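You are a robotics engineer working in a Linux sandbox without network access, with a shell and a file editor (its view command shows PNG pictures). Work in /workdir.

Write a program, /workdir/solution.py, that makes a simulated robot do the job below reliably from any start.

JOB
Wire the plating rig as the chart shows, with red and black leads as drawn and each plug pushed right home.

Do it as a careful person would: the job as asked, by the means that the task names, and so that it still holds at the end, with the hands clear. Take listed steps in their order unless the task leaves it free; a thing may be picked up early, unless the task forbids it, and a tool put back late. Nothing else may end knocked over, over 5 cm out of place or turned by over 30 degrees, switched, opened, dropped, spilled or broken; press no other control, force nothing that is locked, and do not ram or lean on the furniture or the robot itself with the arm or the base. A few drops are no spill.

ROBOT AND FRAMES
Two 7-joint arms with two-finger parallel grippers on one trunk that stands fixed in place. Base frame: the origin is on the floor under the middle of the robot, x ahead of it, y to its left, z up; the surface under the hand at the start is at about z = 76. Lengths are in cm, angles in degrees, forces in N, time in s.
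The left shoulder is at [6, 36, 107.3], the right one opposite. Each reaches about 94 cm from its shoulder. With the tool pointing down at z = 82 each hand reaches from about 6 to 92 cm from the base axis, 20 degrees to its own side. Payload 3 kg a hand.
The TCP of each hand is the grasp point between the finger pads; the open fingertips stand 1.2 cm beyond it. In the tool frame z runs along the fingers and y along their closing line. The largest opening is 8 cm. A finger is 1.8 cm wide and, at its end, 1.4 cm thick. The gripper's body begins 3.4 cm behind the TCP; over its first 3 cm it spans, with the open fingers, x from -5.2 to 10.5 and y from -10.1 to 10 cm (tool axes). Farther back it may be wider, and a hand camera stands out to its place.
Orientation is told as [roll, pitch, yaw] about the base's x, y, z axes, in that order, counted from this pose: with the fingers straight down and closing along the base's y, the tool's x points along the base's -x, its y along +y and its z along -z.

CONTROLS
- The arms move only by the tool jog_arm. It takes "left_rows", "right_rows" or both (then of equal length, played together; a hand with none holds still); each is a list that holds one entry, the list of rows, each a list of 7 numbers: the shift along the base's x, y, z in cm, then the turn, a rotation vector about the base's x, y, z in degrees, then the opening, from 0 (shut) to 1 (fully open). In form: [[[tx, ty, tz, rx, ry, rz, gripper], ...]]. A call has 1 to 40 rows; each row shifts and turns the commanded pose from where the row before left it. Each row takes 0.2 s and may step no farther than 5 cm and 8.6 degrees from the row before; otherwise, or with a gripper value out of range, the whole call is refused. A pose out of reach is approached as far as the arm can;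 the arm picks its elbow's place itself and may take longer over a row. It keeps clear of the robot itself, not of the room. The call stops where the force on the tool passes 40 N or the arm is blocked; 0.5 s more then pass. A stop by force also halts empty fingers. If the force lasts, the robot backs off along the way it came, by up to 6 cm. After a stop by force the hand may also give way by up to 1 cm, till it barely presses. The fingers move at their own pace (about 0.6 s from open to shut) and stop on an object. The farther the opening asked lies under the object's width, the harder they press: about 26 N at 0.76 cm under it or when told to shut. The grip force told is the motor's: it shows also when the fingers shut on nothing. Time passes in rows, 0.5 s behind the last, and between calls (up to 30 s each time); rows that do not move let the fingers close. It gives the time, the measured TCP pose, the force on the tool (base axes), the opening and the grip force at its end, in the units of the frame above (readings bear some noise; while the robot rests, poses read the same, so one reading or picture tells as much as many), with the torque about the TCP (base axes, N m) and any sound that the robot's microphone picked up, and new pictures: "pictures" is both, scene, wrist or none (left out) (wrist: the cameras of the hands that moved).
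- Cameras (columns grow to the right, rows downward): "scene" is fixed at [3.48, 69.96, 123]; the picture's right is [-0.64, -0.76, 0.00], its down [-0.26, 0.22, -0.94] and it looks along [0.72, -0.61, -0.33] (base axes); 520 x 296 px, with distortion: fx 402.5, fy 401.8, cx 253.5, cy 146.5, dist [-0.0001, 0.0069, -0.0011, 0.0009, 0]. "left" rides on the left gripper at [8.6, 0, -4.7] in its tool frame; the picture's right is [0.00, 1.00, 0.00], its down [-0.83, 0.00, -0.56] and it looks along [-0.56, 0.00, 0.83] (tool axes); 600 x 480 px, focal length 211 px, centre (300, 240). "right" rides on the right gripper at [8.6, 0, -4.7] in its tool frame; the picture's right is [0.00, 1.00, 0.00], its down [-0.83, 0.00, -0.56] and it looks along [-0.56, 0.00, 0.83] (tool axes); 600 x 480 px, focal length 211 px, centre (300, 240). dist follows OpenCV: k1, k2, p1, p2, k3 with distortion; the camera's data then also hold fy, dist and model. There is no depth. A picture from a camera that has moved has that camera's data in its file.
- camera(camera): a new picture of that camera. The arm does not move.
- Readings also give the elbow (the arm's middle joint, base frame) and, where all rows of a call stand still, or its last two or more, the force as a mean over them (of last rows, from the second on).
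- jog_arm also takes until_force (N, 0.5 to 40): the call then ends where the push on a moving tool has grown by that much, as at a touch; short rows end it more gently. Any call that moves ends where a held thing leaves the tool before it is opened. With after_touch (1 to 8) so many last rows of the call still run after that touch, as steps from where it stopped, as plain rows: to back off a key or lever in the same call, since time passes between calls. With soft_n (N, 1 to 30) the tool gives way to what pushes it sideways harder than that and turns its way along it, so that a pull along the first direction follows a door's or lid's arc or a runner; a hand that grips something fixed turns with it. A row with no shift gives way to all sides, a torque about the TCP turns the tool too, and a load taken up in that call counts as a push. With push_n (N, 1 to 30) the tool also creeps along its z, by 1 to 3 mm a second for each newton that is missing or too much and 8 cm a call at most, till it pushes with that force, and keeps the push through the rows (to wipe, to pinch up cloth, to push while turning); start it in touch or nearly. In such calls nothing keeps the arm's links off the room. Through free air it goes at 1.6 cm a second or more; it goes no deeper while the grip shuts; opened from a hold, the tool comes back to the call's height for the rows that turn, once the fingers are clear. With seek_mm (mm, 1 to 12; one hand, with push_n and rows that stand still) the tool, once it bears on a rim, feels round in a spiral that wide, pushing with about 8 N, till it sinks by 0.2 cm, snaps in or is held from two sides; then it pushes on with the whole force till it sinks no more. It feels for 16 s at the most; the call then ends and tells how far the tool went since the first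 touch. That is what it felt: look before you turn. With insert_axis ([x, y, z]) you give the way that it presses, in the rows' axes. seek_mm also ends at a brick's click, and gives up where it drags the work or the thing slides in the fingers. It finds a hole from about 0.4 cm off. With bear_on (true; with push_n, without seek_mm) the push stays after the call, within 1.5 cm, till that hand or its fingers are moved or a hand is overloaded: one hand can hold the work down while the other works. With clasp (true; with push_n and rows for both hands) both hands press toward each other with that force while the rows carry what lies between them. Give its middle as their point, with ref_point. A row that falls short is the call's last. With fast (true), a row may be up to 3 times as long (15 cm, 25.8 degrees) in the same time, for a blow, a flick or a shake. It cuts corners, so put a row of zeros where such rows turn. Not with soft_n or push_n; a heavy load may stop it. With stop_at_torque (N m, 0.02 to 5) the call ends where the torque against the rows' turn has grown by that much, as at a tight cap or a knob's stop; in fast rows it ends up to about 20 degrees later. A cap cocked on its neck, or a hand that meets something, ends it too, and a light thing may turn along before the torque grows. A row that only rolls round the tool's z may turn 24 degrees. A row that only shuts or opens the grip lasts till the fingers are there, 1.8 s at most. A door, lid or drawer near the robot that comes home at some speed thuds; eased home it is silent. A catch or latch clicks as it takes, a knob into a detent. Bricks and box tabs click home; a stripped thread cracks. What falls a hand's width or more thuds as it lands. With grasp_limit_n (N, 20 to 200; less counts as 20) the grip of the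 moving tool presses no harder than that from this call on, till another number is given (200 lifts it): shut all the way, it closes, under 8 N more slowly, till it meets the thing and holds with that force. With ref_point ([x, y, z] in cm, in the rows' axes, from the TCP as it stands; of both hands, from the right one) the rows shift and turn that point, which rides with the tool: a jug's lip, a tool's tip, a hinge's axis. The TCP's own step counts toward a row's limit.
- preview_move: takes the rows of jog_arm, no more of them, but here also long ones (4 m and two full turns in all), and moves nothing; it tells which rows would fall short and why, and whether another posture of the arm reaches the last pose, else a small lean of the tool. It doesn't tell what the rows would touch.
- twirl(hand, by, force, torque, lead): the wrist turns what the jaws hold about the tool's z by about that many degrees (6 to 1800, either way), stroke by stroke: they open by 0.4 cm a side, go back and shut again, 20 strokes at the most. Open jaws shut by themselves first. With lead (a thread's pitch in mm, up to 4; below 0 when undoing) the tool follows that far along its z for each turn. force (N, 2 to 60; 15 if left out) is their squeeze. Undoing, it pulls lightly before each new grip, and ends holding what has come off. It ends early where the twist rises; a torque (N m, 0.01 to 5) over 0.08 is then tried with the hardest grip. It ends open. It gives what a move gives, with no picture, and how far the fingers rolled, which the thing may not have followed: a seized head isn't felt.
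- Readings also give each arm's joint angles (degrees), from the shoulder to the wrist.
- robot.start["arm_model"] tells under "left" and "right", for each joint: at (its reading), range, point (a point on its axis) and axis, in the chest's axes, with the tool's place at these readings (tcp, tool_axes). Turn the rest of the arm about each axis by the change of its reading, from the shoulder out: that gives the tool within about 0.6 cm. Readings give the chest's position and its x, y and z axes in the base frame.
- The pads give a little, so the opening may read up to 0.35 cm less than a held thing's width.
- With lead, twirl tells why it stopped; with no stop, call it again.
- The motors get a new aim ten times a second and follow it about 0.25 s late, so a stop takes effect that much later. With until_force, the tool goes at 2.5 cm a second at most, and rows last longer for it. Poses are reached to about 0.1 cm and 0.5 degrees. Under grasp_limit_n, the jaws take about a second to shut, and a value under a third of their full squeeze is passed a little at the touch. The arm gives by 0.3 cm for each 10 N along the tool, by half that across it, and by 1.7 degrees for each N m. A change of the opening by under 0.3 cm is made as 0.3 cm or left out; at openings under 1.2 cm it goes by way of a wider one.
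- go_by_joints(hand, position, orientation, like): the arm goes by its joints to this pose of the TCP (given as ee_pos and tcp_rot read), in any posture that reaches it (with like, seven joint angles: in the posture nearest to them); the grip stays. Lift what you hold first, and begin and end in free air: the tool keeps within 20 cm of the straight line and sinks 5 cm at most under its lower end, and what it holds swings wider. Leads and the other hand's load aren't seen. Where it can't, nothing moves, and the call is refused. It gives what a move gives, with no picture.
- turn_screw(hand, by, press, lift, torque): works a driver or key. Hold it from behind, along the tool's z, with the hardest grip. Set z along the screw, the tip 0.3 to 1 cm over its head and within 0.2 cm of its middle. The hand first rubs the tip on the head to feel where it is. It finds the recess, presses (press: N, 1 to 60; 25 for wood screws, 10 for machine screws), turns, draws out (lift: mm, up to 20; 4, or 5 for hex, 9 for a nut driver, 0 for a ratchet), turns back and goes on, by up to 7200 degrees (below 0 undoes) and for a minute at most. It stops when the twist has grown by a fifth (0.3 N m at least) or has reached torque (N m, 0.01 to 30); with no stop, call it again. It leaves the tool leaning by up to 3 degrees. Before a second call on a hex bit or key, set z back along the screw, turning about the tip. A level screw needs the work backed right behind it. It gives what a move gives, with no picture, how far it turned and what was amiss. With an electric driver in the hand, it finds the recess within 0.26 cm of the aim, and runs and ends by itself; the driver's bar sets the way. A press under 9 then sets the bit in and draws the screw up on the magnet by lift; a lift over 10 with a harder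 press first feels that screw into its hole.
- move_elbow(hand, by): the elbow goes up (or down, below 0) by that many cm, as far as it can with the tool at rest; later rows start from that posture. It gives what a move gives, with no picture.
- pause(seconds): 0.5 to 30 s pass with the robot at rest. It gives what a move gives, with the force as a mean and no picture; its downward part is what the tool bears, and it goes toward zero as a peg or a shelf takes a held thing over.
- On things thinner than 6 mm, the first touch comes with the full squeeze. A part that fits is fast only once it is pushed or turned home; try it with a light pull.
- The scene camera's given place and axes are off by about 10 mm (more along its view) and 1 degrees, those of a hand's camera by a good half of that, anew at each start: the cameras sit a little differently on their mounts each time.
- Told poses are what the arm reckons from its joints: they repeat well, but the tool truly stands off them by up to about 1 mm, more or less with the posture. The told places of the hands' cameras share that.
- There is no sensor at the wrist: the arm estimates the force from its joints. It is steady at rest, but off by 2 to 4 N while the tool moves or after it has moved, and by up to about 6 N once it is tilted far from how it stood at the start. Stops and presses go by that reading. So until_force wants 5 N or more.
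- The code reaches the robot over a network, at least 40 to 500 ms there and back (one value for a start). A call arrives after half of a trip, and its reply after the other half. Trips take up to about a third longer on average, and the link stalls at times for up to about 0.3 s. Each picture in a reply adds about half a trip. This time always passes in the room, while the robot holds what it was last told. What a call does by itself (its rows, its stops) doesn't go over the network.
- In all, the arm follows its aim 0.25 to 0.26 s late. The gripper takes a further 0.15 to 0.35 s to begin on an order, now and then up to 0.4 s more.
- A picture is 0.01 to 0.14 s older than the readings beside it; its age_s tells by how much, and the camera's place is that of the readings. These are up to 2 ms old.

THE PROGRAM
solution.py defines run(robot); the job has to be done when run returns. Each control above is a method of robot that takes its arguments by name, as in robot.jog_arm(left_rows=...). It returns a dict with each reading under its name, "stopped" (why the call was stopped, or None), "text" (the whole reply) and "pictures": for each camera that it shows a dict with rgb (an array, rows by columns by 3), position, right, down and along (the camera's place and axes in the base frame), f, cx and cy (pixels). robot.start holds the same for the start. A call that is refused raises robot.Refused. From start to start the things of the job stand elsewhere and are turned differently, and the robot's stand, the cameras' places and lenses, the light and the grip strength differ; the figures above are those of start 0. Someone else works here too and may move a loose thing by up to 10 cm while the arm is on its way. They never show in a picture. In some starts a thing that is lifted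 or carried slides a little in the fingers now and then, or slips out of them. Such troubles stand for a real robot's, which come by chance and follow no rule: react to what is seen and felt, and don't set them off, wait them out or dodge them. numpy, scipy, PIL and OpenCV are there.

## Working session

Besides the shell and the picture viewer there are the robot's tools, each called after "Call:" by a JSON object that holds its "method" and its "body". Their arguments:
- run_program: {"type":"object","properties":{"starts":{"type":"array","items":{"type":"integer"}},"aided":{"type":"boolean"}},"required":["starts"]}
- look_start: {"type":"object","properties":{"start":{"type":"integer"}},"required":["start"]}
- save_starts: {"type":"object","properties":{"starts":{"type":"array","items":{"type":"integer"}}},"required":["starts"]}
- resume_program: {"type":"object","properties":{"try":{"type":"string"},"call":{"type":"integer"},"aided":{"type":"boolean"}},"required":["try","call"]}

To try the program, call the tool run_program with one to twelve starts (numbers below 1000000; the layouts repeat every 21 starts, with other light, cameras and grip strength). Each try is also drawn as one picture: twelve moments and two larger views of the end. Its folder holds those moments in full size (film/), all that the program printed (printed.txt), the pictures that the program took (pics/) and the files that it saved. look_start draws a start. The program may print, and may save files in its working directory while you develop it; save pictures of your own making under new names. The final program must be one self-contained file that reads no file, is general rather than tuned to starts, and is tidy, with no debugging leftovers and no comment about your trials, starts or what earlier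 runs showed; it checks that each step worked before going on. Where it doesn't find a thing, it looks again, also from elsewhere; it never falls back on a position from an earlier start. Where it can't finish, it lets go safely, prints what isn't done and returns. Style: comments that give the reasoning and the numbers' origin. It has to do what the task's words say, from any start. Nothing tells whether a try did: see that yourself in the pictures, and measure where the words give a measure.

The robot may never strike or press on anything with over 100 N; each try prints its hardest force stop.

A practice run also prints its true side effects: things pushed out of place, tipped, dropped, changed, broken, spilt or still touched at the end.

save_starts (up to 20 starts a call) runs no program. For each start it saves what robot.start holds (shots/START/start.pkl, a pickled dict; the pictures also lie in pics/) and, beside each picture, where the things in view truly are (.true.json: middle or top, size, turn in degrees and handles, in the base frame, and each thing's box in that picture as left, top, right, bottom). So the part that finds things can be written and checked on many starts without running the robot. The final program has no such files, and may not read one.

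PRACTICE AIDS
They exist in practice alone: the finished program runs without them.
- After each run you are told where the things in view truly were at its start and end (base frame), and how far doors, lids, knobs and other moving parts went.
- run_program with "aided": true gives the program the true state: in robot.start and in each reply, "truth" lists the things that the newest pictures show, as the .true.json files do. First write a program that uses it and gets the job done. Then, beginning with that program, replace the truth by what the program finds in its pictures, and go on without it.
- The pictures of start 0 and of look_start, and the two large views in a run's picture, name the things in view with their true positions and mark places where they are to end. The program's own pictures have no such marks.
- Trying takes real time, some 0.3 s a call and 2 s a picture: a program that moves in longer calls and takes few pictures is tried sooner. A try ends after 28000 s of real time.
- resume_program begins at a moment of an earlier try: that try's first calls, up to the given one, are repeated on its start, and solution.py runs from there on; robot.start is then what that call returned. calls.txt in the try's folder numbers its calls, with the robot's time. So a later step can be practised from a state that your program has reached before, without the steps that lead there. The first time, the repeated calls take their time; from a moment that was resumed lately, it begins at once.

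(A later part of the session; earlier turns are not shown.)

```bash
cd /workdir; cat src/p3_leads.py src/p4_grips.py
```

```text
# --------------------------------------------------------------------------------------------
# Seeing loose leads

PLUG_SCORE = 0.82
SEATED_EDGE = -3.08     # where the rear edge of a plug's body is seen when it is right home


class Plug:
    """A plug that lies on the bench: its colour, middle, and the way its pin points."""

    def __init__(self, colour, middle, yaw, score):
        self.colour, self.middle, self.yaw, self.score = colour, middle, wrap(yaw), score
        self.view = None        # the BenchView that shows it

    def at(self, along):
        return self.middle + along * heading(self.yaw)

    def __str__(self):
        return f"{self.colour} plug at ({self.middle[0]:.1f}, {self.middle[1]:.1f})"


def plug_probes(middle, yaws, eye):
    """Named groups of points in and around plugs' outlines as seen from `eye`, for each yaw."""
    axis = heading(yaws)[:, None]
    view = unit(middle - eye)
    side = unit(np.cross(axis, view))
    # Seen at a slant, the body's round end faces reach out along its axis by this much.
    bulge = PLUG_RADIUS * np.abs(axis @ view)[..., None] / np.sqrt(1 - (axis @ view) ** 2)[..., None]

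    def points(alongs, asides, stretch=0.0):
        along, aside = (g.reshape(1, -1, 1) for g in np.meshgrid(alongs, asides))
        return middle + (along + stretch * bulge) * axis + aside * side

    inner, outer = (-0.42, 0.0, 0.42), 0.95
    return {"rear": points((-1.65, -1.2, -0.7), inner), "front": points((0.0, 0.55, 1.05), inner),
            "left": points(np.linspace(-1.6, 1.0, 6), (outer,)),
            "right": points(np.linspace(-1.6, 1.0, 6), (-outer,)),
            "ahead": points((1.6, 2.0), (-0.5, 0.5), 0.65),
            "behind": points((-2.2, -2.6), (-0.62, 0.62), -0.3),
            "cord": points((-2.3, -2.8, -3.4, -4.0), (0.0,)),
            "pin": points((1.9, 2.2, 2.5), (0.0,), 0.3),
            "beyond": points((3.5, 4.0, 4.5), (0.0,))}


class BenchView:
    """A picture laid flat on the bench, as maps of red plastic, black plastic and brass."""

    HEIGHT = 0.4                # between a cord's axis and a plug's

    def __init__(self, picture, bounds, cell):
        self.eye, self.cell = picture.eye, cell
        (x0, x1), (y0, y1) = bounds
        self.corner = np.array([x0, y0])
        grid = np.stack(np.meshgrid(np.arange(x0, x1, cell), np.arange(y0, y1, cell),
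                                    [self.HEIGHT], indexing="ij"), -1)[:, :, 0]
        rgb, visible = picture.sample(grid)
        rig = [(x, y, z) for x in (-0.4, 8.0) for y in (-30, 30) for z in (0.0, 10.2)]
        behind_rig = np.zeros(picture.rgb.shape[:2], np.float32)
        outline = np.clip(picture.project(np.array(rig)), -3e4, 3e4)
        cv2.fillConvexPoly(behind_rig, cv2.convexHull(np.int32(outline)), 1)
        hidden = (pick(behind_rig, picture.project(grid)) > 0) & (grid[..., 0] > -0.6)
        self.visible = np.float32(visible & ~hidden & (grid[..., 0] > BENCH_EDGE))
        # The bare bench is grey, which takes out the camera's colour cast.
        bare = rgb[self.visible > 0]
        cast = np.median(bare / (bare.mean(-1, keepdims=True) + 1), 0) if len(bare) else 1.0
        rgb = self.rgb = cv2.GaussianBlur(np.float32(rgb / cast), (0, 0), 0.08 / cell)
        red = np.clip((redness(rgb) - 0.08) / 0.36, 0, 1)
        # Black is judged against the bench close by, so that broad shadows drop out.
        value = rgb.max(-1)
        disc = cv2.getStructuringElement(cv2.MORPH_ELLIPSE, (int(3.0 / cell) | 1,) * 2)
        bench = cv2.morphologyEx(cv2.GaussianBlur(value * self.visible, (0, 0), 0.2 / cell),
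                                 cv2.MORPH_CLOSE, disc)
        black = np.clip((0.85 - value / (bench + 1)) / 0.38, 0, 1) * (1 - red)
        brass = np.clip((np.minimum(rgb[..., 0], rgb[..., 1]) - rgb[..., 2]) / (value + 12) / 0.2, 0, 1)
        self.maps = {"red": red * self.visible, "black": black * self.visible,
                     "brass": brass * self.visible}

    def cells(self, points):
        """The map's (column, row) at which places in space appear."""
        flat = self.eye + (points - self.eye) * ((self.HEIGHT - self.eye[2])
                                                 / (points[..., 2:] - self.eye[2]))
        return ((flat[..., :2] - self.corner) / self.cell)[..., ::-1]

    def read(self, image, points):
        return pick(image, self.cells(points).reshape(len(points), -1, 2),
                    outside=0).reshape(points.shape[:-1])

    def fit_plug(self, colour, middle, yaws, reach, spacing):
        """The best-fitting plug within `reach` of a place."""
        steps = np.arange(-reach, reach + 1e-6, spacing)
        shifts = np.stack(np.meshgrid(steps, steps, [0.0]), -1).reshape(-1, 3)
        probes = plug_probes(middle, yaws, self.eye)

        def mean(name, image=self.maps[colour]):
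            places = self.cells(probes[name])[None] + shifts[:, None, None, 1::-1] / self.cell
            return pick(image, places.reshape(len(shifts), -1, 2),
                        outside=0).reshape(places.shape[:-1]).mean(-1)

        # A thick body that ends where it should, with a brass pin ahead and a cord behind.  A
        # plug scores 0.9 to 1.6; stains and cords that lie side by side stay under that.
        rear, front = mean("rear"), mean("front")
        score = (0.4 * np.minimum(rear, front) + 0.2 * rear + 0.4 * front + 0.1 * mean("cord")
                 - 0.15 * (mean("left") + mean("right") + mean("beyond")) - 0.5 * mean("ahead")
                 - 0.25 * (mean("behind") + mean("pin")) + 0.5 * mean("pin", self.maps["brass"]))
        i, j = np.unravel_index(score.argmax(), score.shape)
        return Plug(colour, middle + shifts[i], yaws[j], score[i, j])

    def refine(self, plug):
        return self.fit_plug(plug.colour, plug.middle, plug.yaw + np.arange(-12.0, 13.0, 2.0),
                             0.48, 0.06)

    def plugs(self, filled):
        """Every loose plug in view; `filled` are the sockets that hold one already."""
        found = []
        for colour in ("red", "black"):
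            thick = cv2.GaussianBlur(self.maps[colour], (0, 0), 0.5 / self.cell)
            block = round(1.5 / self.cell)
            near = cv2.dilate(thick, np.ones((block, block)))[::block, ::block]
            for index in np.argwhere(near > 0.5):
                place = np.array([*(self.corner + index * block * self.cell), PLUG_RADIUS])
                plug = self.fit_plug(colour, place, np.arange(0.0, 360.0, 10.0), 0.75, 0.25)
                if plug.score > 0.55:
                    found.append(self.refine(plug))
        for socket in filled:
            seated = self.cells(SOCKETS[socket] + [[-1.0, 0, 0], [-3.0, 0, 0]])
            found = [plug for plug in found if self.cell * np.linalg.norm(
                seated - self.cells(plug.middle), axis=1).min() > 1.8]
        for plug in found:
            plug.view = self
        return distinct([plug for plug in found if plug.score > PLUG_SCORE and self.read(
            self.visible, np.array([[plug.at(BODY_REAR), plug.at(1.8)]])).min() > 0.5])

    def clutter(self, place, yaw, alongs, asides):
        """0 to 1: how much of a cord or plug lies on a patch of the bench."""
        along, aside = (g[..., None] for g in np.meshgrid(alongs, asides))
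        points = np.array([*place[:2], 0.3]) + along * heading(yaw) + aside * heading(yaw + 90)
        # Stains on the bench reach about half way to black.
        found = np.maximum(self.read(self.maps["red"], points) * 2 - 0.4,
                           self.read(self.maps["black"], points) * 2.5 - 1.0)
        return np.sort(np.clip(found, 0, 1), axis=None)[-len(alongs):].mean()

    def trace(self, colour, start, yaw, length):
        """Follow a cord in steps of 1 cm, keeping the 500 best guesses.

        Yields, after each step, the guesses' paths, headings and costs.  A step over bare
        bench costs 1, one out of sight 0.6, and sharp bends cost extra.
        """
        turns = np.array([-20.0, -11.0, -5.0, 0.0, 5.0, 11.0, 20.0])
        image = self.maps[colour] + 0.4 * (1 - self.visible)
        paths, yaws, costs = np.array([[start]]), np.array([yaw]), np.zeros(1)
        for _ in range(length):
            yaws = (yaws[:, None] + turns).ravel()
            parents = np.repeat(np.arange(len(paths)), len(turns))
            ends = paths[parents, -1] + heading(yaws)
            seen = self.read(image, np.stack([ends, ends - 0.5 * heading(yaws)], 1)).mean(1)
            costs = (costs[:, None] + 0.4 * (turns / 20) ** 2).ravel() + 1 - seen
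            order = costs.argsort()
            states = np.round(np.c_[ends[order, :2] / 0.25, yaws[order] / 8])
            best = order[np.sort(np.unique(states, axis=0, return_index=True)[1])[:500]]
            paths = np.concatenate([paths[parents[best]], ends[best, None]], 1)
            yaws, costs = yaws[best], costs[best]
            yield paths, yaws, costs

    def cord(self, plug, length):
        """Points 1 cm apart along a loose plug's cord, from the plug's tail on."""
        start = np.array([*plug.at(PLUG_TAIL)[:2], CORD_RADIUS])
        *_, (paths, _, _) = self.trace(plug.colour, start, plug.yaw + 180, length)
        return paths[0]

    def covered(self, plug):
        """How many cm of a plug's cord have a lead of the other colour lying on top."""
        cord = self.cord(plug, 28)
        points = cord[:-1] + np.linspace(0, 0.8, 5)[:, None, None] * np.diff(cord, axis=0)
        own, other = (self.read(self.maps[colour], points) for colour in
                      (("red", "black") if plug.colour == "red" else ("black", "red")))
        return 0.2 * np.sum(other > own + 0.2)

    def slant(self, plug):
        """How far a plug's cord strays across the strip.  Such a lead was dropped on the others."""
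        return np.ptp(np.r_[self.cord(plug, 28)[:, 0], plug.middle[0]])

    def other_end(self, socket, plugs):
        """Which of the loose plugs hangs on the cord that comes out of a socket, or None."""
        tail = SOCKETS[socket] + [PLUG_TAIL - BODY_FRONT, 0, 0]
        start = np.array([*(self.corner + self.cells(tail)[::-1] * self.cell), self.HEIGHT])
        colour = SOCKET_COLOURS[socket]
        best, best_cost = None, 0.85
        steps = self.trace(colour, start, 180.0, round(CORD_LENGTH) + 6)
        for length, (paths, yaws, costs) in enumerate(steps, 1):
            for plug in (plug for plug in plugs if plug.colour == colour):
                miss = np.linalg.norm((paths[:, -1] - plug.at(PLUG_TAIL))[:, :2], axis=1)
                cost = (costs + 2 * miss + np.abs(wrap(yaws - plug.yaw)) / 15).min()
                # The cord's raised end looks up to 4 cm longer or shorter than it is.
                cost = cost / length + 0.05 * max(abs(length - CORD_LENGTH) - 4, 0)
                if cost < best_cost:
                    best, best_cost = plug, cost
        return best


def left_hand(plug):
    """Whether a loose plug is the left-hand one of its lead."""
    return plug.yaw > 10 and plug.view.cord(plug, 20)[-1, 1] < plug.middle[1] + 4


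def distinct(plugs):
    """Keep the best fit of each plug that was found more than once."""
    kept = []
    for plug in sorted(plugs, key=lambda plug: -plug.score):
        def same(other):
            apart = other.at(-0.3) - plug.at(-0.3)
            along = abs(apart @ heading(other.yaw))
            return (along < 3.0 and apart @ apart - along ** 2 < 0.9 ** 2
                    or np.linalg.norm(other.at(2.2) - plug.at(2.2)) < 0.9)
        if not any(same(other) for other in kept):
            kept.append(plug)
    return kept


def gap_at(picture, socket):
    """How far the plug in a socket stands out from home, or None if the socket holds none.

    The measure is the rear edge of the plug's body, seen from above against the bench.
    """
    cell = 0.04
    along, aside = np.arange(-6.0, -1.2, cell), np.arange(-40, 41)[:, None, None] * cell
    view = unit(SOCKETS[socket] + [-3.2, 0, 0] - picture.eye)
    side = unit(np.cross([1.0, 0, 0], view))
    # At a slant the outline ends at the far rim of the body's end face.
    depth = 0.6 * np.sign(view[0]) * unit(view * [0, 1, 1])
    rgb, _ = picture.sample(SOCKETS[socket] + depth + along[:, None] * [1, 0, 0] + aside * side)
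    shade = 2 * redness(rgb) if SOCKET_COLOURS[socket] == "red" else -np.log(rgb.mean(-1) + 8)
    shade = cv2.GaussianBlur(shade, (0, 0), 0.05 / cell)
    # First the body's middle line, from a stretch that it covers however deep its pin is in.
    across = shade[:, (along > -2.9) & (along < -2.0)].mean(1)
    inner, outer, rows = round(0.5 / cell), round(0.85 / cell), np.arange(30, 51)
    contrast = sum(across[rows + k * inner] - across[rows + k * outer] for k in (-1, 1)) / 2
    middle = rows[contrast.argmax()]
    # Then the place where both of its flanks begin.  A plug gives 0.4 to 1.5 in both measures.
    flanks, near = shade[[middle - inner, middle + inner]], round(0.2 / cell)
    steps = (flanks[:, 2 * near:] - flanks[:, :-2 * near]) * (along[near:-near] < -2.6)
    edge = steps.mean(0).argmax()
    if contrast.max() < 0.2 or steps[:, edge].min() < 0.1:
        return None
    return SEATED_EDGE - along[near + edge]


# --------------------------------------------------------------------------------------------
# Where a hand fits, and how it can hold a plug

FLY_Z = 12.5        # fingertips above everything on the rig
CARRY_Z = 8.8       # the hand's body above everything on the rig, and no higher
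PICK_OPENING = 2.6  # 6 mm to spare on each side of a plug
PLUG_LEAN = 22.0    # the least lean at which the hand stays off the instruments at a socket


def fingertip_drop(lean):
    """How far the fingers' lowest corner lies under the TCP."""
    return 1.23 * np.cos(np.radians(lean)) + 0.87 * np.sin(np.radians(abs(lean)))


def hand_shape(opening):
    """Points that fill the hand, in the tool's axes."""
    half = opening / 2
    parts = [(-0.9, 0.9, half + 1.4, -1.0, 1.2), (-1.1, 1.1, half + 2.7, -3.4, -1.0),   # fingers
             (-2.5, 2.5, 10.1, -9.0, -3.4),                                             # body
             (-5.2, -2.5, 2.5, -9.0, -4.3), (2.5, 10.5, 2.5, -9.0, -5.0)]     # bracket, camera
    return np.concatenate([
        np.stack(np.meshgrid(*[np.linspace(a, b, int((b - a) / 1.2) + 2) for a, b in
                               ((x0, x1), (-y, y), (z0, z1))]), -1).reshape(-1, 3)
        for x0, x1, y, z0, z1 in parts])


OPEN_HAND, SHUT_HAND = hand_shape(PICK_OPENING), hand_shape(0.0)


def fits(pose, filled, shape=OPEN_HAND, margin=0.5):
    """Whether the hand at a pose keeps off the rig and the plugs in the `filled` sockets."""
    x, y, z = (shape @ tool_axes(*pose[3:]).T + pose[:3]).T
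    plugs = [(-4.5, SOCKETS[k, 1] - 0.7, SOCKETS[k, 1] + 0.7, SOCKET_Z + 0.7) for k in filled]
    return not any(((x > front - margin) & (y > right - margin) & (y < left + margin)
                    & (z < top + margin)).any() for front, right, left, top in OBSTACLES + plugs)


def at_height(pose, z):
    return np.array([*pose[:2], z, *pose[3:]])


class Grip:
    """A way to hold a plug.

    Only a leaning grip with the pin away from the camera can plug it in.  An upright grip keeps
    the fingertips above the height of a cord, so that it never pinches a neighbouring lead.
    With `skew` the hand comes down turned by that much, and the plug turns as the fingers shut.
    """

    def __init__(self, hand, lean=PLUG_LEAN, backwards=False, skew=0.0):
        self.hand, self.lean, self.backwards, self.skew = hand, lean, backwards, skew
        # For plugging, the pads take the body's rear half and so stay off the instrument's front.
        self.along = -1.1 if lean else -0.3
        # The TCP's height over the plug's axis.
        self.rise = fingertip_drop(lean) + (0.1 if lean else 2 * CORD_RADIUS + 0.06) - PLUG_RADIUS

    def pose(self, middle, yaw):
        """The hand's pose when the held plug is level at that place and yaw."""
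        place = np.array(middle) + self.along * heading(yaw) + [0, 0, self.rise]
        return np.array([*place, wrap(yaw + 180 * self.backwards), self.lean])

    def taking_pose(self, middle, yaw):
        return self.pose([*middle[:2], PLUG_RADIUS], yaw) + [0, 0, 0, self.skew, 0]

    def socket_pose(self, socket, gap):
        """The hand's pose when the plug's body is `gap` short of a socket."""
        return self.pose(SOCKETS[socket] - [BODY_FRONT + gap, 0, 0], 0.0)

    def reaches(self, pose, spare=0.5):
        return min(self.hand.reach_margin(pose),
                   self.hand.reach_margin(at_height(pose, FLY_Z))) > spare

    def serves(self, socket):
        return self.lean > 0 and self.reaches(self.socket_pose(socket, 0.0), 1.0)


def crowding(plug):
    """0 to 1: how much lies where the fingers have to come down and shut beside a plug."""
    asides = np.arange(1.0, PICK_OPENING / 2 + 1.55, 0.15)
    return plug.view.clutter(plug.middle, plug.yaw, np.linspace(-2.4, 0.6, 9), np.r_[-asides, asides])
```

```bash
cd /workdir; sed -n 1,330p src/p5_job.py
```

```text
# --------------------------------------------------------------------------------------------
# The job

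# The chart's five leads, as the sockets that they join; the right-hand one is plugged first.
CHART = [(9, 7), (8, 5), (6, 3), (4, 0), (2, 1)]
# The lanes, as where a lead's left plug is laid.  They leave room for a finger between them,
# and end in steps, so that no two plugs lie side by side.
LANES = [(-15.0, 86.0), (-11.2, 82.5), (-7.4, 79.0), (-3.6, 75.5)]
LEAD_SPAN = CORD_LENGTH - 2 * PLUG_TAIL     # between the plugs' middles of a straight lead
TOW_Z = 34.5            # held this high, a lead touches the bench with its far pin's tip alone
# How a towed lead is lowered, as (cm still to go, height): its far plug is drawn on all the way.
TOW_DESCENT = [(28.0, TOW_Z), (21.0, 31.5), (15.0, 27.5), (9.5, 22.5), (4.5, 15.5), (1.5, CARRY_Z)]
WORK_X = -11.2          # the nearest to the rig that the hand fits at any yaw, with 6 mm to spare
HOME_GAP = 0.17         # plugs that have snapped home measure 0 within 1.2 mm, others 3 mm or more
# Three ways to hold a camera over a socket, each with stances for less and less reach.
SOCKET_STANCES = [[(x, 7.4, 13, 60, 0) for x in (-2, -4.5, -7)],
                  [(x, 0, 14, 0, 0) for x in (1, -1, -4, -6)],
                  [(x, -7.4, 13, -60, 0) for x in (-2, -4.5, -7, -9)]]
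BENCH_HEIGHT = 76.0     # as told; only where the search begins


class Job:
    def __init__(self, robot):
        self.robot, self.frame = robot, Frame()
        self.left, self.right = self.hands = [Hand(robot, side, self.frame)
                                              for side in ("left", "right")]
        self.filled = set()     # sockets that were seen to hold a plug
        self.snapped = set()    # those of them in which it was heard to snap home
        self.misses = []        # places where a try at a plug has failed
        self.laid = None        # where the plug in work was just laid down
        self.used_lanes = []    # lanes that hold a lead
        self.labels = None      # set once the cameras are calibrated

    # ---- Getting about and looking

    def park(self, hand):
        """Lift a hand and take it out to its own side, away from the bench."""
        rest = np.array([*self.frame.from_base(np.array([48.0, 52.0 * hand.sign, 108.0])), 0, 0])
        if np.linalg.norm(hand.pose[:3] - rest[:3]) > 3:
            hand.move(at_height(hand.pose, max(hand.pose[2], FLY_Z + 3)), rest)
        if hand.twisted:
            hand.untwist()

    def fly(self, hand, pose, opening=PICK_OPENING):
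        """Take an empty hand to a pose by a way above the rig, with the other one parked."""
        self.park(self.right if hand is self.left else self.left)
        if hand.twisted:
            self.park(hand)
        way = [at_height(p, FLY_Z) for p in (hand.pose, pose) if p[2] < FLY_Z - 0.5]
        hand.move(*way, pose, opening=opening)

    def look_from(self, y, *stances):
        """A picture from the first stance near y that the nearer hand, or else the other, reaches.

        A stance is a left hand's pose with its y counted from there; the right hand mirrors it.
        """
        for hand in sorted(self.hands, key=lambda hand: abs(hand.pose[1] - y) + hand.pose[2]):
            for stance in stances:
                pose = np.array(stance) * [1, hand.sign, 1, hand.sign, 1] + [0, y, 0, 0, 0]
                if hand.reach_margin(pose) > 1.0:
                    self.fly(hand, pose)
                    picture = hand.look()
                    if not self.labels.follow(picture):
                        self.locate_rig_again()
                        raise Trouble("the rig was not where it had been")
                    return picture
        raise Trouble("no hand reaches the place to look from")

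    def survey(self, y, attempt=0):
        """The bench for 30 cm on both sides of y; later attempts look from elsewhere."""
        y += (0, 7, -7)[attempt % 3]
        z = (22.0, 27.0)[attempt // 3 % 2]
        picture = self.look_from(y, (-7, 0, z, 0, 0), (-10, 0, z, 0, 0), (-13, 0, z, 0, 5))
        return BenchView(picture, ((BENCH_EDGE - 1, 9), (y - 40, y + 40)), 0.125)

    def loose_plugs(self, views):
        """The plugs in these views, each from the one that shows it best."""
        plugs = [plug for view in views for plug in view.plugs(self.filled)]
        plugs.sort(key=lambda plug: abs(plug.middle[1] - plug.view.eye[1]) / 50 - plug.score)
        return [plug for i, plug in enumerate(plugs) if not any(
            other.view is not plug.view and other.colour == plug.colour
            and np.linalg.norm(other.middle - plug.middle) < 1.5 for other in plugs[:i])]

    def trouble_with(self, plug):
        """A rating of how hard a plug will be to take, in cm of detour that it is worth."""
        return (2 * crowding(plug) + 6 * min(plug.view.covered(plug), 1.0) + 30 * max(1.05 - plug.score, 0)
                + sum(5 for place in self.misses if np.linalg.norm(place - plug.middle) < 2.5))

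    # ---- Setting up

    def locate_rig(self):
        """Find the rig in the first pictures, or else from other places; returns the pictures."""
        pictures = [Picture(hand, self.robot.start["pictures"][hand.side]) for hand in self.hands]
        for x, y, z, lean in [(58, 18, 104, 0), (52, 30, 112, 10), (60, 26, 100, 5), (0, 0, 0, 0)]:
            found = find_rig(pictures, BENCH_HEIGHT)
            if found:
                self.frame.place(*found)
                for search in (4.0, 2.0, 1.0):
                    sightings = [(picture, find_sockets(picture, search)) for picture in pictures]
                    if sum(len(sockets) for _, sockets in sightings) < 4:
                        break
                    adjust(self.frame, self.hands, sightings)
                else:
                    return pictures
            if z:
                self.frame.place(np.zeros(3), 0.0)
                for hand in self.hands:
                    hand.mount = np.zeros(7)
                    hand.move([x, y * hand.sign, z, 0, lean])
                pictures = [hand.look() for hand in self.hands]
        raise Trouble("the rig is not to be seen")

    def locate_rig_again(self):
        """Find a rig that has been moved; its sockets may be full by now, so go by the lettering."""
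        pictures = []
        for hand in self.hands:
            self.fly(hand, np.array([-18.0, 14.0 * hand.sign, 27.0, 0, 0]))
            pictures.append(hand.look())
        found = find_rig(pictures, self.frame.origin[2])
        if found:
            self.frame.place(*found)
            for picture in 3 * pictures:
                self.labels.follow(picture)

    def calibrate(self):
        """Fix the rig and the cameras' seats from views at different heights, yaws and leans."""
        pictures = self.locate_rig()
        sightings = [(picture, find_sockets(picture, 1.0)) for picture in pictures]
        for hand in (self.right, self.left):
            for x, y, z, yaw, lean in [(-10, 18, 22, 0, -10), (-11, 10, 14, 40, 0),
                                       (-9, 14, 9, 0, 20), (-10, 18, 15, -40, 0)]:
                self.fly(hand, np.array([x, y * hand.sign, z, yaw * hand.sign, lean]))
                pictures.append(hand.look())
                sightings.append((pictures[-1], find_sockets(pictures[-1], 2.0)))
                adjust(self.frame, self.hands, sightings)
        sightings = [(picture, find_sockets(picture, 0.6)) for picture in pictures]
        miss = adjust(self.frame, self.hands, sightings)
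        count = sum(len(sockets) for _, sockets in sightings)
        if count < 20 or miss > 1.0:
            raise Trouble("the cameras do not agree on where the sockets are")
        self.labels = Labels(pictures[2:])
        for hand in (self.right, self.left):
            self.feel_bench(hand)

    def feel_bench(self, hand):
        """The cameras give the bench's height to 2 mm; a grasp needs it to 1 mm."""
        for x, y in ((-12, 44), (-6, 48), (-16, 50)):
            pose = np.array([x, y * hand.sign, fingertip_drop(PLUG_LEAN), 0, PLUG_LEAN])
            self.fly(hand, pose + [0, 0, 1.8, 0, 0])
            touched = (hand.move(pose + [0, 0, 0.5, 0, 0], step=0.25, touch=6)
                       or hand.move(pose - [0, 0, 0.7, 0, 0], step=0.08, touch=6))
            error = hand.pose[2] - pose[2]
            hand.move(at_height(pose, FLY_Z))
            if touched and abs(error) < 0.33:
                hand.height_error = error
                return

    # ---- Handling one plug

    def grips(self, middle, yaw):
        """The grips by which a plug lying there can be taken, the best for plugging in first."""
        found = []
        for lean, backwards in ((PLUG_LEAN, False), (0.0, False), (0.0, True)):
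            for skew in (0.0, -15.0, 15.0):
                grips = [Grip(hand, lean, backwards, skew) for hand in self.hands]
                pose = grips[0].taking_pose(middle, yaw)
                grips = [grip for grip in grips if grip.reaches(pose)]
                if grips and fits(pose, self.filled):
                    found += sorted(grips, key=lambda grip: -grip.hand.reach_margin(pose))
        return found

    def lower(self, hand, pose):
        """Go gently down to a pose on the bench; returns how far above it something is in the way."""
        hand.move(pose + [0, 0, 1.6, 0, 0], step=2.5)
        hand.move(pose, step=0.25, touch=6)
        return hand.pose[2] - pose[2]

    def look_closer(self, grip, plug):
        """The hand's pose for a grip, from a new picture taken right above it."""
        self.fly(grip.hand, at_height(grip.taking_pose(plug.middle, plug.yaw), FLY_Z))
        view = BenchView(grip.hand.look(), [(c - 8, c + 8) for c in plug.middle[:2]], 0.08)
        for seen in view.plugs(self.filled):
            apart = seen.middle - plug.middle
            if (seen.colour == plug.colour and abs(wrap(seen.yaw - plug.yaw)) < 25
                    and np.linalg.norm(apart) < 1.5 and abs(apart @ heading(plug.yaw + 90)) < 0.9):
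                pose = grip.taking_pose(seen.middle, seen.yaw)
                if not fits(pose, self.filled, margin=0.2):
                    raise Trouble(f"the {plug} lies too near the rig")
                return seen, pose
        raise Trouble(f"the {plug} is no longer there")

    def take(self, grip, plug):
        """Grasp a plug and lift it."""
        hand = grip.hand
        self.misses.append(plug.middle)
        for _ in range(3):
            plug, pose = self.look_closer(grip, plug)
            hand.move(at_height(pose, CARRY_Z))
            if self.lower(hand, pose) < 0.2:
                break
            # A finger stands on a neighbouring lead.  Opening under light pressure rolls it aside.
            hand.shift(z=-0.12)
            hand.grip(PICK_OPENING + 3.0)
            hand.shift(z=2.0)
        else:
            raise Trouble(f"there is no room for the fingers beside the {plug}")
        width = hand.grip(0.0)
        # The pads give by 1 to 2 mm.  A cord that is caught along with the plug adds 2 mm.
        if not 1.0 < width < 1.28:
            hand.grip(PICK_OPENING)
            raise Trouble(f"the fingers shut to {width} cm on the {plug}")
        self.misses.pop()
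        grip.rise = hand.pose[2] - PLUG_RADIUS
        self.carry(hand, at_height(hand.pose, CARRY_Z), step=2.0)

    def carry(self, hand, *poses, step=3.0):
        """Move a held plug.  Once cords hang on the rig, stop at a pull well under what drags it."""
        caught = hand.move(*poses, step=step, turn=6.0, touch=14 if self.filled else None)
        if hand.width < 0.8:
            raise Trouble("the plug slipped out of the fingers")
        if caught:
            raise Trouble("the lead is caught on something")

    def draw_to(self, grip, goal):
        """Carry a plug to above a pose.

        A lead that is pulled to the right comes out along its own line, so that it brushes no
        neighbour.  Its plug is turned only at the very end: the stiff cord bows out behind a
        turned plug, and would push the free end off the bench if that went on along the way.
        """
        hand, goal = grip.hand, at_height(goal, CARRY_Z)
        x, y, _, yaw, lean = hand.pose
        way = []
        if y > goal[1] + 4 and wrap(yaw + 180 * grip.backwards) < 0:
            if y > goal[1] + 24:
                way.append([x, goal[1] + 22, CARRY_Z, yaw, lean])
            way.append([goal[0], goal[1] + 2, CARRY_Z, yaw, lean])
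        self.carry(hand, *[pose for pose in way if hand.reach_margin(pose) > 0.5], goal)

    def put_down(self, hand, pose):
        self.carry(hand, pose + [0, 0, 1.5, 0, 0], step=2.5)
        hand.move(pose + [0, 0, 0.15, 0, 0], step=0.3, touch=6)
        hand.grip(PICK_OPENING)
        hand.move(at_height(hand.pose, FLY_Z))

    def rake(self, plug):
        """Draw a plug away from the rig by its cord, with the shut fingertips as a hook."""
        best = None
        for back, point in enumerate(plug.view.cord(plug, 24)):
            # The last of these sets the fingertips on top of the cord, for want of room behind it.
            for behind, drawback in ((2.0, 0.0), (1.6, 0.4), (1.25, 0.75), (0.3, 15.0)):
                for lean in (10.0, 20.0, 28.0):
                    # The fingertips' middle lies 1.2 cm beyond the TCP.
                    tips = point + [behind, 0, 0]
                    pose = np.array([tips[0] - 1.2 * np.sin(np.radians(lean)), tips[1],
                                     fingertip_drop(lean) + 0.12, 0, lean])
                    hand = max(self.hands, key=lambda hand: hand.reach_margin(pose)
                               - 0.5 * abs(hand.pose[1] - pose[1]))
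                    if hand.reach_margin(pose) < 0.5:
                        hand = self.right if hand is self.left else self.left
                    if hand.reach_margin(pose) < 0.5 or not fits(pose, self.filled, SHUT_HAND, 0.25):
                        continue
                    cost = (10 * plug.view.clutter(tips, 90.0, np.linspace(-1.5, 1.5, 9),
                                                   np.linspace(-0.95, 0.95, 11))
                            + 0.4 * abs(back - 1) + drawback + lean / 30)
                    if best is None or cost < best[0]:
                        # The cord is taken just clear of the rig; under 2.5 cm it springs back.
                        pull = max(point[0] - (WORK_X - 1.0), 2.5) + behind - 1.1
                        best = cost, hand, pose, pull
        self.misses.append(plug.middle)
        if best is None or plug.middle[0] < WORK_X - 2:
            raise Trouble(f"the hand does not get at the {plug}")
        _, hand, pose, pull = best
        self.fly(hand, at_height(pose, FLY_Z), opening=0.0)
        self.lower(hand, pose)
        hand.shift(x=-min(pull, pose[0] - WORK_X + 2.5), step=0.5, touch=10)
        hand.move(hand.pose + [0.5, 0, 1, 0, 0], at_height(hand.pose, FLY_Z))
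        self.misses.pop()

    def recover(self, trouble):
        """Report a trouble, set down whatever is held, and lift both hands."""
        print("trouble:", trouble)
        self.laid = None
        for hand in self.hands:
            try:
                if hand.opening == 0 and hand.width > 0.8:
                    pose = hand.pose
                    pose[0], pose[2] = min(pose[0], WORK_X), fingertip_drop(pose[4]) + 0.3
                    # A lead that is caught goes slack as it is lowered.
                    self.carry(hand, at_height(hand.pose, np.clip(hand.pose[2], 3.0, CARRY_Z)), step=1.5)
                    self.carry(hand, at_height(pose, hand.pose[2]), step=1.5)
                    self.put_down(hand, pose)
            except Trouble as further:
                print("trouble:", further)
            if hand.pose[2] < FLY_Z - 0.5:
                try:
                    hand.grip(max(hand.opening, PICK_OPENING if hand.width > 0.3 else 0.0))
                    hand.move(at_height(hand.pose, FLY_Z), step=2.0)
                except Trouble as further:
                    print("trouble:", further)

    # ---- Clearing the strip in front of the rig

    def ways_to_lane(self, plug, lane):
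        """The (grip, end pose) pairs by which the left hand can lay a lead's left plug in a lane."""
        ways = []
        for grip in self.grips(plug.middle, plug.yaw):
            if grip.hand is self.left and not grip.lean:
                # Tilting the fingers outward gains 7 cm of reach; the plug then drops by 7 mm.
                tilts = np.array([[0, 0, 0, 0, 0], [0, 0, 0.7, 0, -20 if grip.backwards else 20]])
                ends = (grip.pose([lane[0], y, PLUG_RADIUS], 90.0) + tilt
                        for y in np.arange(lane[1], 63.0, -1.0) for tilt in tilts)
                end = next((end for end in ends if grip.reaches(end)), None)
                if end is not None:
                    ways.append((grip, end))
        return ways

    def tow(self, hand, cord, end):
        """Peel the held lead off the bench and draw it to above a pose, its far tip trailing.

        A plug that slides flat on the bench hooks into other plugs and takes their leads along,
        and one that hangs free swings.  Tilted up on its tip it does neither.
        """
        top = np.array([np.clip(cord[-1, 0], -13, -6), cord[-1, 1] + 12, TOW_Z, end[3], 0])
        entry = np.array([max(end[0], -13), top[1] + 8, *top[2:]])
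        for pose in (top, entry):
            while hand.reach_margin(pose) < 1 and pose[1] < 40:
                pose[1] += 1
```

```bash
cd /workdir; sed -n 331,604p src/p5_job.py; cat dev/dbg.py; cat dev/cov.py; cat dev/lib.py
```

```text
        self.carry(hand, at_height(0.7 * hand.pose + 0.3 * top, 25.0), top, step=2.5)
        self.carry(hand, entry, step=1.0)
        self.robot.pause(seconds=2.0)
        way = [np.array([end[0], end[1] - to_go, z, end[3], end[4] * (1 - to_go / TOW_DESCENT[0][0])])
               for to_go, z in TOW_DESCENT]
        self.carry(hand, *way, step=1.2)

    def stow(self, heads, view):
        """Take one of the leads with these left plugs a step toward a lane that `view` shows free.

        Blacks fill the lanes from the bench's edge and reds from the back, so a lead that strays
        onto its neighbour is mostly the one that is fetched first.
        """
        lanes = sorted(LANES, key=lambda lane: view.clutter(
            [lane[0], 55], 90.0, np.linspace(-8, 8, 17), np.linspace(-1.5, 1.5, 21)))
        lanes = [lane for lane in lanes if lane not in self.used_lanes] or lanes[:1]

        def lane_for(plug):
            return min(lanes) if plug.colour == "black" else max(lanes)

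        plug = min(heads, key=lambda plug: plug.middle[0] + self.trouble_with(plug) - 0.5 * plug.view.slant(plug)
                   + (0 if self.ways_to_lane(plug, lane_for(plug)) else 3))
        lane = lane_for(plug)
        ways = self.ways_to_lane(plug, lane)
        if not ways:
            self.rake(plug)
            return
        grip, end = max(ways, key=lambda way: (not way[0].skew, way[0].backwards))
        self.take(grip, plug)
        self.tow(self.left, plug.view.cord(plug, 30), end)
        self.put_down(self.left, end)
        self.used_lanes.append(lane)
        self.straighten(plug.colour, np.array([lane[0], end[1] - LEAD_SPAN, PLUG_RADIUS]))

    def straighten(self, colour, place):
        """Put the right-hand plug of a lead just stowed in its place, if it has strayed."""
        plugs = [plug for plug in self.survey(40).plugs(self.filled)
                 if plug.colour == colour and plug.yaw < 0]
        plug = min(plugs, key=lambda plug: abs(plug.middle[1] - place[1] - 0.5), default=None)
        if plug is None or abs(plug.middle[1] - place[1]) > 6 or abs(plug.middle[0] - place[0]) < 1.2:
            return
        for grip in sorted(self.grips(plug.middle, plug.yaw), key=lambda grip: grip.lean):
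            pose = grip.pose(place, -90.0)
            if grip.reaches(pose) and fits(pose, self.filled):
                self.take(grip, plug)
                self.carry(grip.hand, at_height(pose, CARRY_Z))
                self.put_down(grip.hand, pose)
                return

    # ---- Making the connections

    def begin_lead(self, attempt):
        """One step toward the next connection: stow a lead that is in the way, or fetch one."""
        # The two connections on the right may be made in either order.
        sockets = [right for right, _ in CHART if right not in self.filled]
        wanted = {SOCKET_COLOURS[k]: k for k in (sockets[:2] if len(sockets) == len(CHART) else sockets[:1])}
        if self.laid is not None:
            plugs = [plug for plug in self.survey(self.laid[1]).plugs(self.filled)
                     if np.linalg.norm(plug.middle[:2] - self.laid) < 12]
        else:
            views = [self.survey(y, attempt) for y in (45.0, 14.0)]
            plugs = self.loose_plugs(views)
            heads = [plug for plug in plugs if plug.middle[1] < 60 and left_hand(plug)]
            if attempt < 9 and (len(heads) > 1 or any(plug.colour not in wanted for plug in heads)):
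                self.stow(heads, views[0])
                return
            if heads or not self.filled:
                plugs = self.loose_plugs(views + [self.survey(-12.0, attempt)])
        plugs = [plug for plug in plugs if plug.colour in wanted and (attempt >= 3 or not left_hand(plug))]
        if not plugs:
            self.laid = None
            raise Trouble(f"no loose {' or '.join(wanted)} lead is to be seen")
        # A lead in front of the rig goes first; of those in the lanes, the one nearest the middle.
        plug = min(plugs, key=lambda plug: self.trouble_with(plug) + 2 * crowding(plug) + 20 * left_hand(plug)
                   + min(plug.middle[1], 24) + 0.3 * abs(plug.middle[0] - WORK_X))
        self.used_lanes = [lane for lane in self.used_lanes
                           if plug.middle[1] < 24 or abs(lane[0] - plug.middle[0]) > 1.9]
        self.bring(plug, wanted[plug.colour], None)

    def far_end(self, socket, attempt):
        """The loose plug of the lead that is plugged into a socket."""
        colour = SOCKET_COLOURS[socket]
        last = all(self.filled & set(pair) for pair in CHART if SOCKET_COLOURS[pair[0]] == colour)
        for offset in (18.0, -12.0):
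            view = self.survey(SOCKETS[socket, 1] + offset, attempt)
            plugs = [plug for plug in view.plugs(self.filled) if plug.colour == colour
                     and np.linalg.norm(plug.middle - SOCKETS[socket]) < CORD_LENGTH + 8]
            plug = view.other_end(socket, plugs)
            # With no other lead of its colour left, the cord need not be followed all the way.
            if plug or (last and plugs and plugs[0].score > 1.0):
                return plug or plugs[0]
        raise Trouble(f"the other end of the lead in {SOCKET_NAMES[socket]} is not to be seen")

    def resting_place(self, grip, socket, anchor):
        """Where to lay the held plug so that one of the hands can take it on to its socket.

        That is off the finished cords, and so that the lead lies nearly straight: a loose lead
        is pulled up to its socket, and one that hangs on an `anchor` socket away from that.
        """
        side, wanted = (-1, SOCKETS[socket, 1] + 6) if anchor is None else (1, SOCKETS[anchor, 1] + 30)
        ys = wanted + np.array([0, -2, 2, -4, -6, -8] if anchor is not None else range(0, 36, 2))
        for y in sorted(ys, key=lambda y: any(abs(y - SOCKETS[k, 1]) < 5 for k in self.filled)):
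            for yaw in side * np.array([75.0, 60.0, 90.0]):
                middle = np.array([WORK_X, y, PLUG_RADIUS])
                pose = grip.pose(middle, yaw)
                # The cord's spring may turn the plug a little when it is let go.
                if grip.reaches(pose) and fits(pose, self.filled) and all(
                        any(other.serves(socket) for other in self.grips(middle, turned))
                        for turned in (yaw, side * min(abs(yaw) + 12, 95))):
                    return pose
        return None

    def lay_down(self, grip, place):
        self.draw_to(grip, place)
        self.put_down(grip.hand, place)
        self.laid = place[:2]

    def push_home(self, grip, socket, beyond=0.4):
        """Push the held plug, whose pin is in the socket, toward a place `beyond` home, and let go.

        The socket's spring gives way at 20 to 24 N, 5 mm before the bottom.  A plug that is held
        askew binds there, and a harder push would only shove the rig; let go, it lines itself up.
        """
        hand = grip.hand
        if not hand.snapped:
            hand.thrust(grip.socket_pose(socket, -beyond)[0])
        hand.grip(PICK_OPENING)
        hand.move(hand.pose + [-1, 0, 3, 0, 0], at_height(hand.pose - [2, 0, 0, 0, 0], FLY_Z), step=2.0)
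        if hand.snapped:
            self.snapped.add(socket)

    def insert(self, grip, socket):
        """Bring the held plug's pin into a socket; returns whether it went in."""
        hand = grip.hand
        before, home = grip.socket_pose(socket, PIN_LENGTH + 0.8), grip.socket_pose(socket, 0.0)
        self.draw_to(grip, before - [0.5, 0, 0, 0, 0])
        self.carry(hand, before, step=1.5)
        self.carry(hand, before)
        hand.snapped = False
        hand.move(home, step=0.25, touch=7)
        if home[0] - hand.pose[0] > PIN_LENGTH - 0.6:
            hand.seek(5, 9)
        if home[0] - hand.pose[0] > PIN_LENGTH - 0.6 or hand.width < 0.8:
            self.carry(hand, before - [0.5, 0, 0, 0, 0], step=1.0)
            return False
        self.filled.add(socket)
        self.push_home(grip, socket)
        return True

    def gap(self, socket):
        """Look down on a socket: how far its plug stands out from home, or None for no plug.

        The hand's shadow can hide a black plug's outline, and a push may have shifted the rig.
        So it takes two looks from different sides to tell that a plug is not home.
        """
        seen = []
        for stances in SOCKET_STANCES + SOCKET_STANCES[:1]:
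            gap = gap_at(self.look_from(SOCKETS[socket, 1], *stances), socket)
            if gap is not None and -HOME_GAP < gap < PIN_LENGTH - 0.2:
                if gap < HOME_GAP or any(abs(gap - other) < 0.2 for other in seen):
                    return gap
                seen.append(gap)
        return min(seen, default=None)

    def check(self, socket):
        """Whether a socket holds a plug right home; one that stands out is taken and pushed again."""
        for pushes, beyond in enumerate((0.4, 0.55, 0.7, 0.7, None)):
            gap = self.gap(socket)
            if gap is None:
                self.filled.discard(socket)
                self.snapped.discard(socket)
                return False
            # A plug that looks home but was not heard to snap gets one more push, to be sure.
            if gap < HOME_GAP and (pushes or socket in self.snapped):
                return True
            if beyond is None:
                return False
            grip = max((Grip(hand) for hand in self.hands),
                       key=lambda grip: grip.hand.reach_margin(grip.socket_pose(socket, 0)))
            pose = grip.socket_pose(socket, gap)
            self.fly(grip.hand, at_height(pose, FLY_Z))
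            if self.lower(grip.hand, pose) > 0.3 or grip.hand.grip(0.0) < 0.8:
                grip.hand.grip(PICK_OPENING)
                raise Trouble(f"the plug in {SOCKET_NAMES[socket]} could not be taken again")
            grip.hand.snapped = False
            self.push_home(grip, socket, beyond)

    def bring(self, plug, socket, anchor):
        """Take a plug one step toward its socket: rake it, lay it in a better place, or plug it in."""
        grips = self.grips(plug.middle, plug.yaw)
        fresh = self.laid is not None and np.linalg.norm(self.laid - plug.middle[:2]) < 4
        self.laid = None
        if crowding(plug) > 0.6 and not fresh:
            grips.sort(key=lambda grip: grip.lean)
        else:
            grips.sort(key=lambda grip: not grip.serves(socket))
        for grip in grips:
            place = self.resting_place(grip, socket, anchor)
            if grip.serves(socket):
                self.take(grip, plug)
                if self.insert(grip, socket):
                    if self.check(socket):
                        print(f"a {plug.colour} plug is home in {SOCKET_NAMES[socket]}")
                    return
                print("trouble: the pin did not find", SOCKET_NAMES[socket])
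                if place is None:
                    raise Trouble("there is no good place to lay the plug down")
                self.carry(grip.hand, at_height(grip.hand.pose, CARRY_Z))
            elif place is None:
                continue
            else:
                self.take(grip, plug)
            self.lay_down(grip, place)
            return
        if grips:
            self.misses.append(plug.middle)
            raise Trouble(f"no hand can take the {plug} to {SOCKET_NAMES[socket]}")
        self.rake(plug)

    def wire(self):
        """Make the connections that are missing, one step after each look at the bench."""
        failures, steps = 0, 0
        while len(self.filled) < len(SOCKETS) and steps < (16 if self.filled else 32):
            before = len(self.filled)
            begun = [pair for pair in CHART if len(self.filled & set(pair)) == 1]
            try:
                if begun:
                    anchor, socket = sorted(begun[0], key=lambda socket: socket not in self.filled)
                    self.bring(self.far_end(anchor, failures), socket, anchor)
                else:
                    self.begin_lead(failures)
            except Trouble as trouble:
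                failures += 1
                self.recover(trouble)
            steps += 1
            if len(self.filled) > before:
                failures, steps, self.misses = 0, 0, []

    def inspect(self):
        """Look at every plug again; returns the sockets that hold none right home."""
        good = set()
        for socket in sorted(self.filled):
            try:
                if self.check(socket):
                    good.add(socket)
            except Trouble as trouble:
                self.recover(trouble)
        return sorted(set(range(len(SOCKETS))) - good)


def run(robot):
    job, wanting = Job(robot), range(len(SOCKETS))
    try:
        try:
            job.calibrate()
        except Trouble as trouble:
            job.recover(trouble)
            job.calibrate()
        for _ in range(3):
            job.wire()
            wanting = job.inspect()
            if not wanting:
                break
    except Trouble as trouble:
        job.recover(trouble)
    for hand in job.hands:
        try:
            job.park(hand)
        except Trouble as trouble:
            job.recover(trouble)
    if wanting:
        print("not done: no plug is right home in", ", ".join(SOCKET_NAMES[k] for k in wanting))
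    else:
        print("done: all five leads are plugged in as the chart shows")


# ---- development wrapper
import pickle as _pk, time as _tm
_LOG=[]
_look0=Hand.look
def _look(self):
    r=self.robot.camera(camera=self.side)
    p=Picture(self, r["pictures"][self.side])
    _LOG.append(dict(side=self.side,data=dict(p.data),tcp=p.tcp,tool=p.tool,width=p.width,mount=self.mount.copy(),origin=self.frame.origin.copy(),yaw=self.frame.yaw,truth=r.get('truth'),clock=r.get('clock'),call=len(_CALLS),rgb=p.data['rgb'],tag=str(len(_CALLS))))
    _CALLS.append('look %s #%d'%(self.side,len(_LOG)-1))
    return p
Hand.look=_look
_CALLS=[]
_jog0=Hand._jog
def _jog(self,rows,**o):
    o0=dict(o)
    s=_jog0(self,rows,**o); r=self.reading
    snd=[r['heard']] if r.get('heard') else []
    if r.get('truth') and self.opening==0 and self.width>.8:
        T=[self.frame.from_base(np.array(t['centre'])) for t in r['truth'] if t['name'].endswith('plug')]
        if T:
            c=min(T,key=lambda c:np.linalg.norm(c-self.pose[:3])); d=c-self.pose[:3]; y=self.pose[3]
            if np.linalg.norm(d)<5: snd.append('inhand %.2f %.2f %.2f'%(d@heading(y),d@heading(y+90),d[2]))
    s0=s and s.replace('the force on the tool','F')[:75]
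    _CALLS.append('%s n%d %s -> %s w%.2f F%s t%.1f %s %s'%(self.side,len(rows),o0,np.round(self.pose,2).tolist(),self.width,r[self.side+'_force'],r['clock'],s0 or '',snd or '')+' J%s'%np.round(r[self.side+'_joint angles']).astype(int).tolist())
    return s
Hand._jog=_jog
_print=print
def print(*a):
    _CALLS.append('## '+' '.join(map(str,a))); 
    if str(a[0]).startswith(('RESULT','not done','done')): _print(*a)
def _pl(p): return f"{p.colour[0]}({p.middle[0]:.1f},{p.middle[1]:.1f}) {p.yaw:.0f} s{p.score:.2f} c{crowding(p):.2f}"
def _wrap(cls,name,msg,after=None):
    f=getattr(cls,name)
    def g(self,*a,**k):
        if msg: print(msg(self,*a,**k))
        r=f(self,*a,**k)
        if after: print(after(self,r,*a))
        return r
    setattr(cls,name,g)
_wrap(Job,'rake',lambda s,p:'raking the '+_pl(p))
_wrap(Job,'take',lambda s,g,p:'taking %s %s lean %d back %d skew %d'%(_pl(p),g.hand.side,g.lean,g.backwards,g.skew))
_wrap(Job,'tow',lambda s,h,c,e:'towing to %s'%np.round(e,1))
_wrap(Job,'lay_down',lambda s,g,p:'handing over at %s'%np.round(p,1))
_wrap(Job,'insert',lambda s,g,k:'inserting in %d'%k)
_wrap(Job,'push_home',lambda s,g,k,b=None:('pushing again %d'%k if b else 'pushing %d'%k)+' from %.2f'%(g.socket_pose(k,0)[0]-g.hand.pose[0]))
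_wrap(Job,'loose_plugs',None,lambda s,r,v:'plugs: '+', '.join(_pl(p)+' L'*int(left_hand(p)) for p in r))
_wrap(Job,'far_end',None,lambda s,r,k,a:'far end of %d: %s'%(k,_pl(r)))
_wrap(Hand,'untwist',lambda s:'untwisting '+s.side)
_gap0=gap_at
def gap_at(p,k):
    g=_gap0(p,k); print('gap',k,g and round(g,2)); return g
_run0=run
def run(robot):
    _p=robot.pause
    def pause(**k):
        _CALLS.append('pause'); return _p(**k)
    robot.pause=pause
    _g=robot.go_by_joints
    def gbj(**k):
        r=_g(**k); _CALLS.append('go_by_joints %s t%.1f %s'%(r[k['hand']+'_joint angles'],r['clock'],r['stopped'])); return r
    robot.go_by_joints=gbj
    try: _run0(robot)
    finally:
        for l in _LOG: l.pop('rgb')
        _print('troubles',sum('## trouble' in c for c in _CALLS),'rakes',sum('## raking' in c for c in _CALLS),'relays',sum('## handing' in c for c in _CALLS),'snaps',sum("['snap" in c for c in _CALLS),'thuds',sum('thud' in c for c in _CALLS),'untwist',sum('## untwisting' in c for c in _CALLS),'repush',sum('## pushing again' in c for c in _CALLS))
        _pk.dump(_LOG,open('log.pkl','wb')); open('trace.txt','w').write('\n'.join(_CALLS)+'\n')
exec(open('/workdir/dev/lib.py').read())
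ims=[]
for run,k,c in (('028_start220',14,(-14.5,2)),('028_start220',15,(-14.5,2)),('028_start220',14,(-11.5,-6.5)),('028_start220',30,(-12.5,16)),('028_start220',31,(-12.5,16)),('028_start220',30,(-4,8.5))):
    P=load(run); p=P[k]; a,v=flat(p,[(x-5,x+5) for x in c],.03,False); ims.append(label(a,'#%d'%k))
grid(ims,3)
for k in (9,14,18,28,30):
    p=P[k]; v=BenchView(p,((-21,9),(p.eye[1]-40,p.eye[1]+40)),.125)
    print(k,[(str(q),round(v.covered(q),1),round(v.slant(q),1),round(crowding(q),1)) for q in v.plugs(()) if left_hand(q)])
import pickle,time,json,sys,glob
exec(''.join(open(f).read() for f in sorted(glob.glob('/workdir/src/p*.py'))))
class _H: pass
def load(run):
    L=pickle.load(open('/workdir/runs/%s/log.pkl'%run,'rb')); P=[]
    for l in L:
        p=Picture.__new__(Picture); h=_H(); h.mount=l['mount']; h.side=l['side']; F=Frame(); F.place(l['origin'],l['yaw'])
        p.hand,p.frame,p.data=h,F,l['data']; d=l['data']; p.rgb=np.asarray(d['rgb'],np.float32)
        p.told_axes=np.array([d['right'],d['down'],d['along']],float).T; p.tcp,p.tool,p.width=l['tcp'],l['tool'],l['width']; p.truth=l['truth']; p.log=l
        P.append(p)
    return P
def flat(p,bounds=None,cell=.125,det=True,filled=()):
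    e=p.eye
    if bounds is None: bounds=((-22,4),(e[1]-40,e[1]+40))
    v=BenchView(p,bounds,cell); a=np.clip(v.rgb*140/np.median(v.rgb[v.visible>0]),0,255).astype(np.uint8)[::-1,::-1,::-1].copy()
    H,W=a.shape[:2]
    def px(q): c=v.cells(np.array(q,float)); return (int(W-1-c[0]),int(H-1-c[1]))
    if det:
        for q in v.plugs(filled):
            cv2.line(a,px(q.at(3.2)),px(q.at(5)),(0,255,0),1); cv2.putText(a,'%.2f'%q.score,tuple(np.array(px(q.middle))+[-12,-7]),0,.35,(0,255,255),1)
    for y in range(-40,100,10):
        c=px([bounds[0][0]+.3,y,.4]); cv2.putText(a,str(y),(c[0]-6,c[1]),0,.35,(255,255,0),1)
    return a,v
def grid(ims,cols,out='/workdir/dev/a.png'):
    h=max(i.shape[0] for i in ims); w=max(i.shape[1] for i in ims); rows=(len(ims)+cols-1)//cols
    M=np.zeros((rows*h,cols*w,3),np.uint8)
    for k,i in enumerate(ims): M[(k//cols)*h:(k//cols)*h+i.shape[0],(k%cols)*w:(k%cols)*w+i.shape[1]]=i
    cv2.imwrite(out,M)
def label(a,t): cv2.putText(a,t,(3,12),0,.45,(255,255,255),1); return a
def true_plugs(p):
    out=[]; T=p.truth or []
    for t in T:
        if t['name'].endswith('plug'):
            c=np.array(t['centre']); yaw=None
            ends={tuple(e) for u in T if u['name']==t['name'].split()[0]+' lead' for e in u['corners'] if abs(np.linalg.norm(np.array(e)-c)-2.7)<.2}
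            if len(ends)==1: d=c-np.array(list(ends)[0]); yaw=np.degrees(np.arctan2(d[1],d[0]))-p.frame.yaw
            out.append((t['name'].split()[0],p.frame.from_base(c),yaw))
    return out
def start_pics(i):
    class R: pass
    r=R(); r.start=pickle.load(open('/workdir/shots/%d/start.pkl'%i,'rb'))
    F=Frame(); H=[Hand(r,s,F) for s in('left','right')]
    P=[Picture(h,r.start['pictures'][h.side]) for h in H]
    F.place(*find_rig(P,76))
    for s in (4,2,1): adjust(F,H,[(p,find_sockets(p,s)) for p in P])
    T=[t for c in ['scene','left','right'] for t in json.load(open('/workdir/shots/%d/pics/000_%s.true.json'%(i,c)))['things']]
    for p in P: p.truth=list({tuple(t['centre']):t for t in T}.values())
    return P
```

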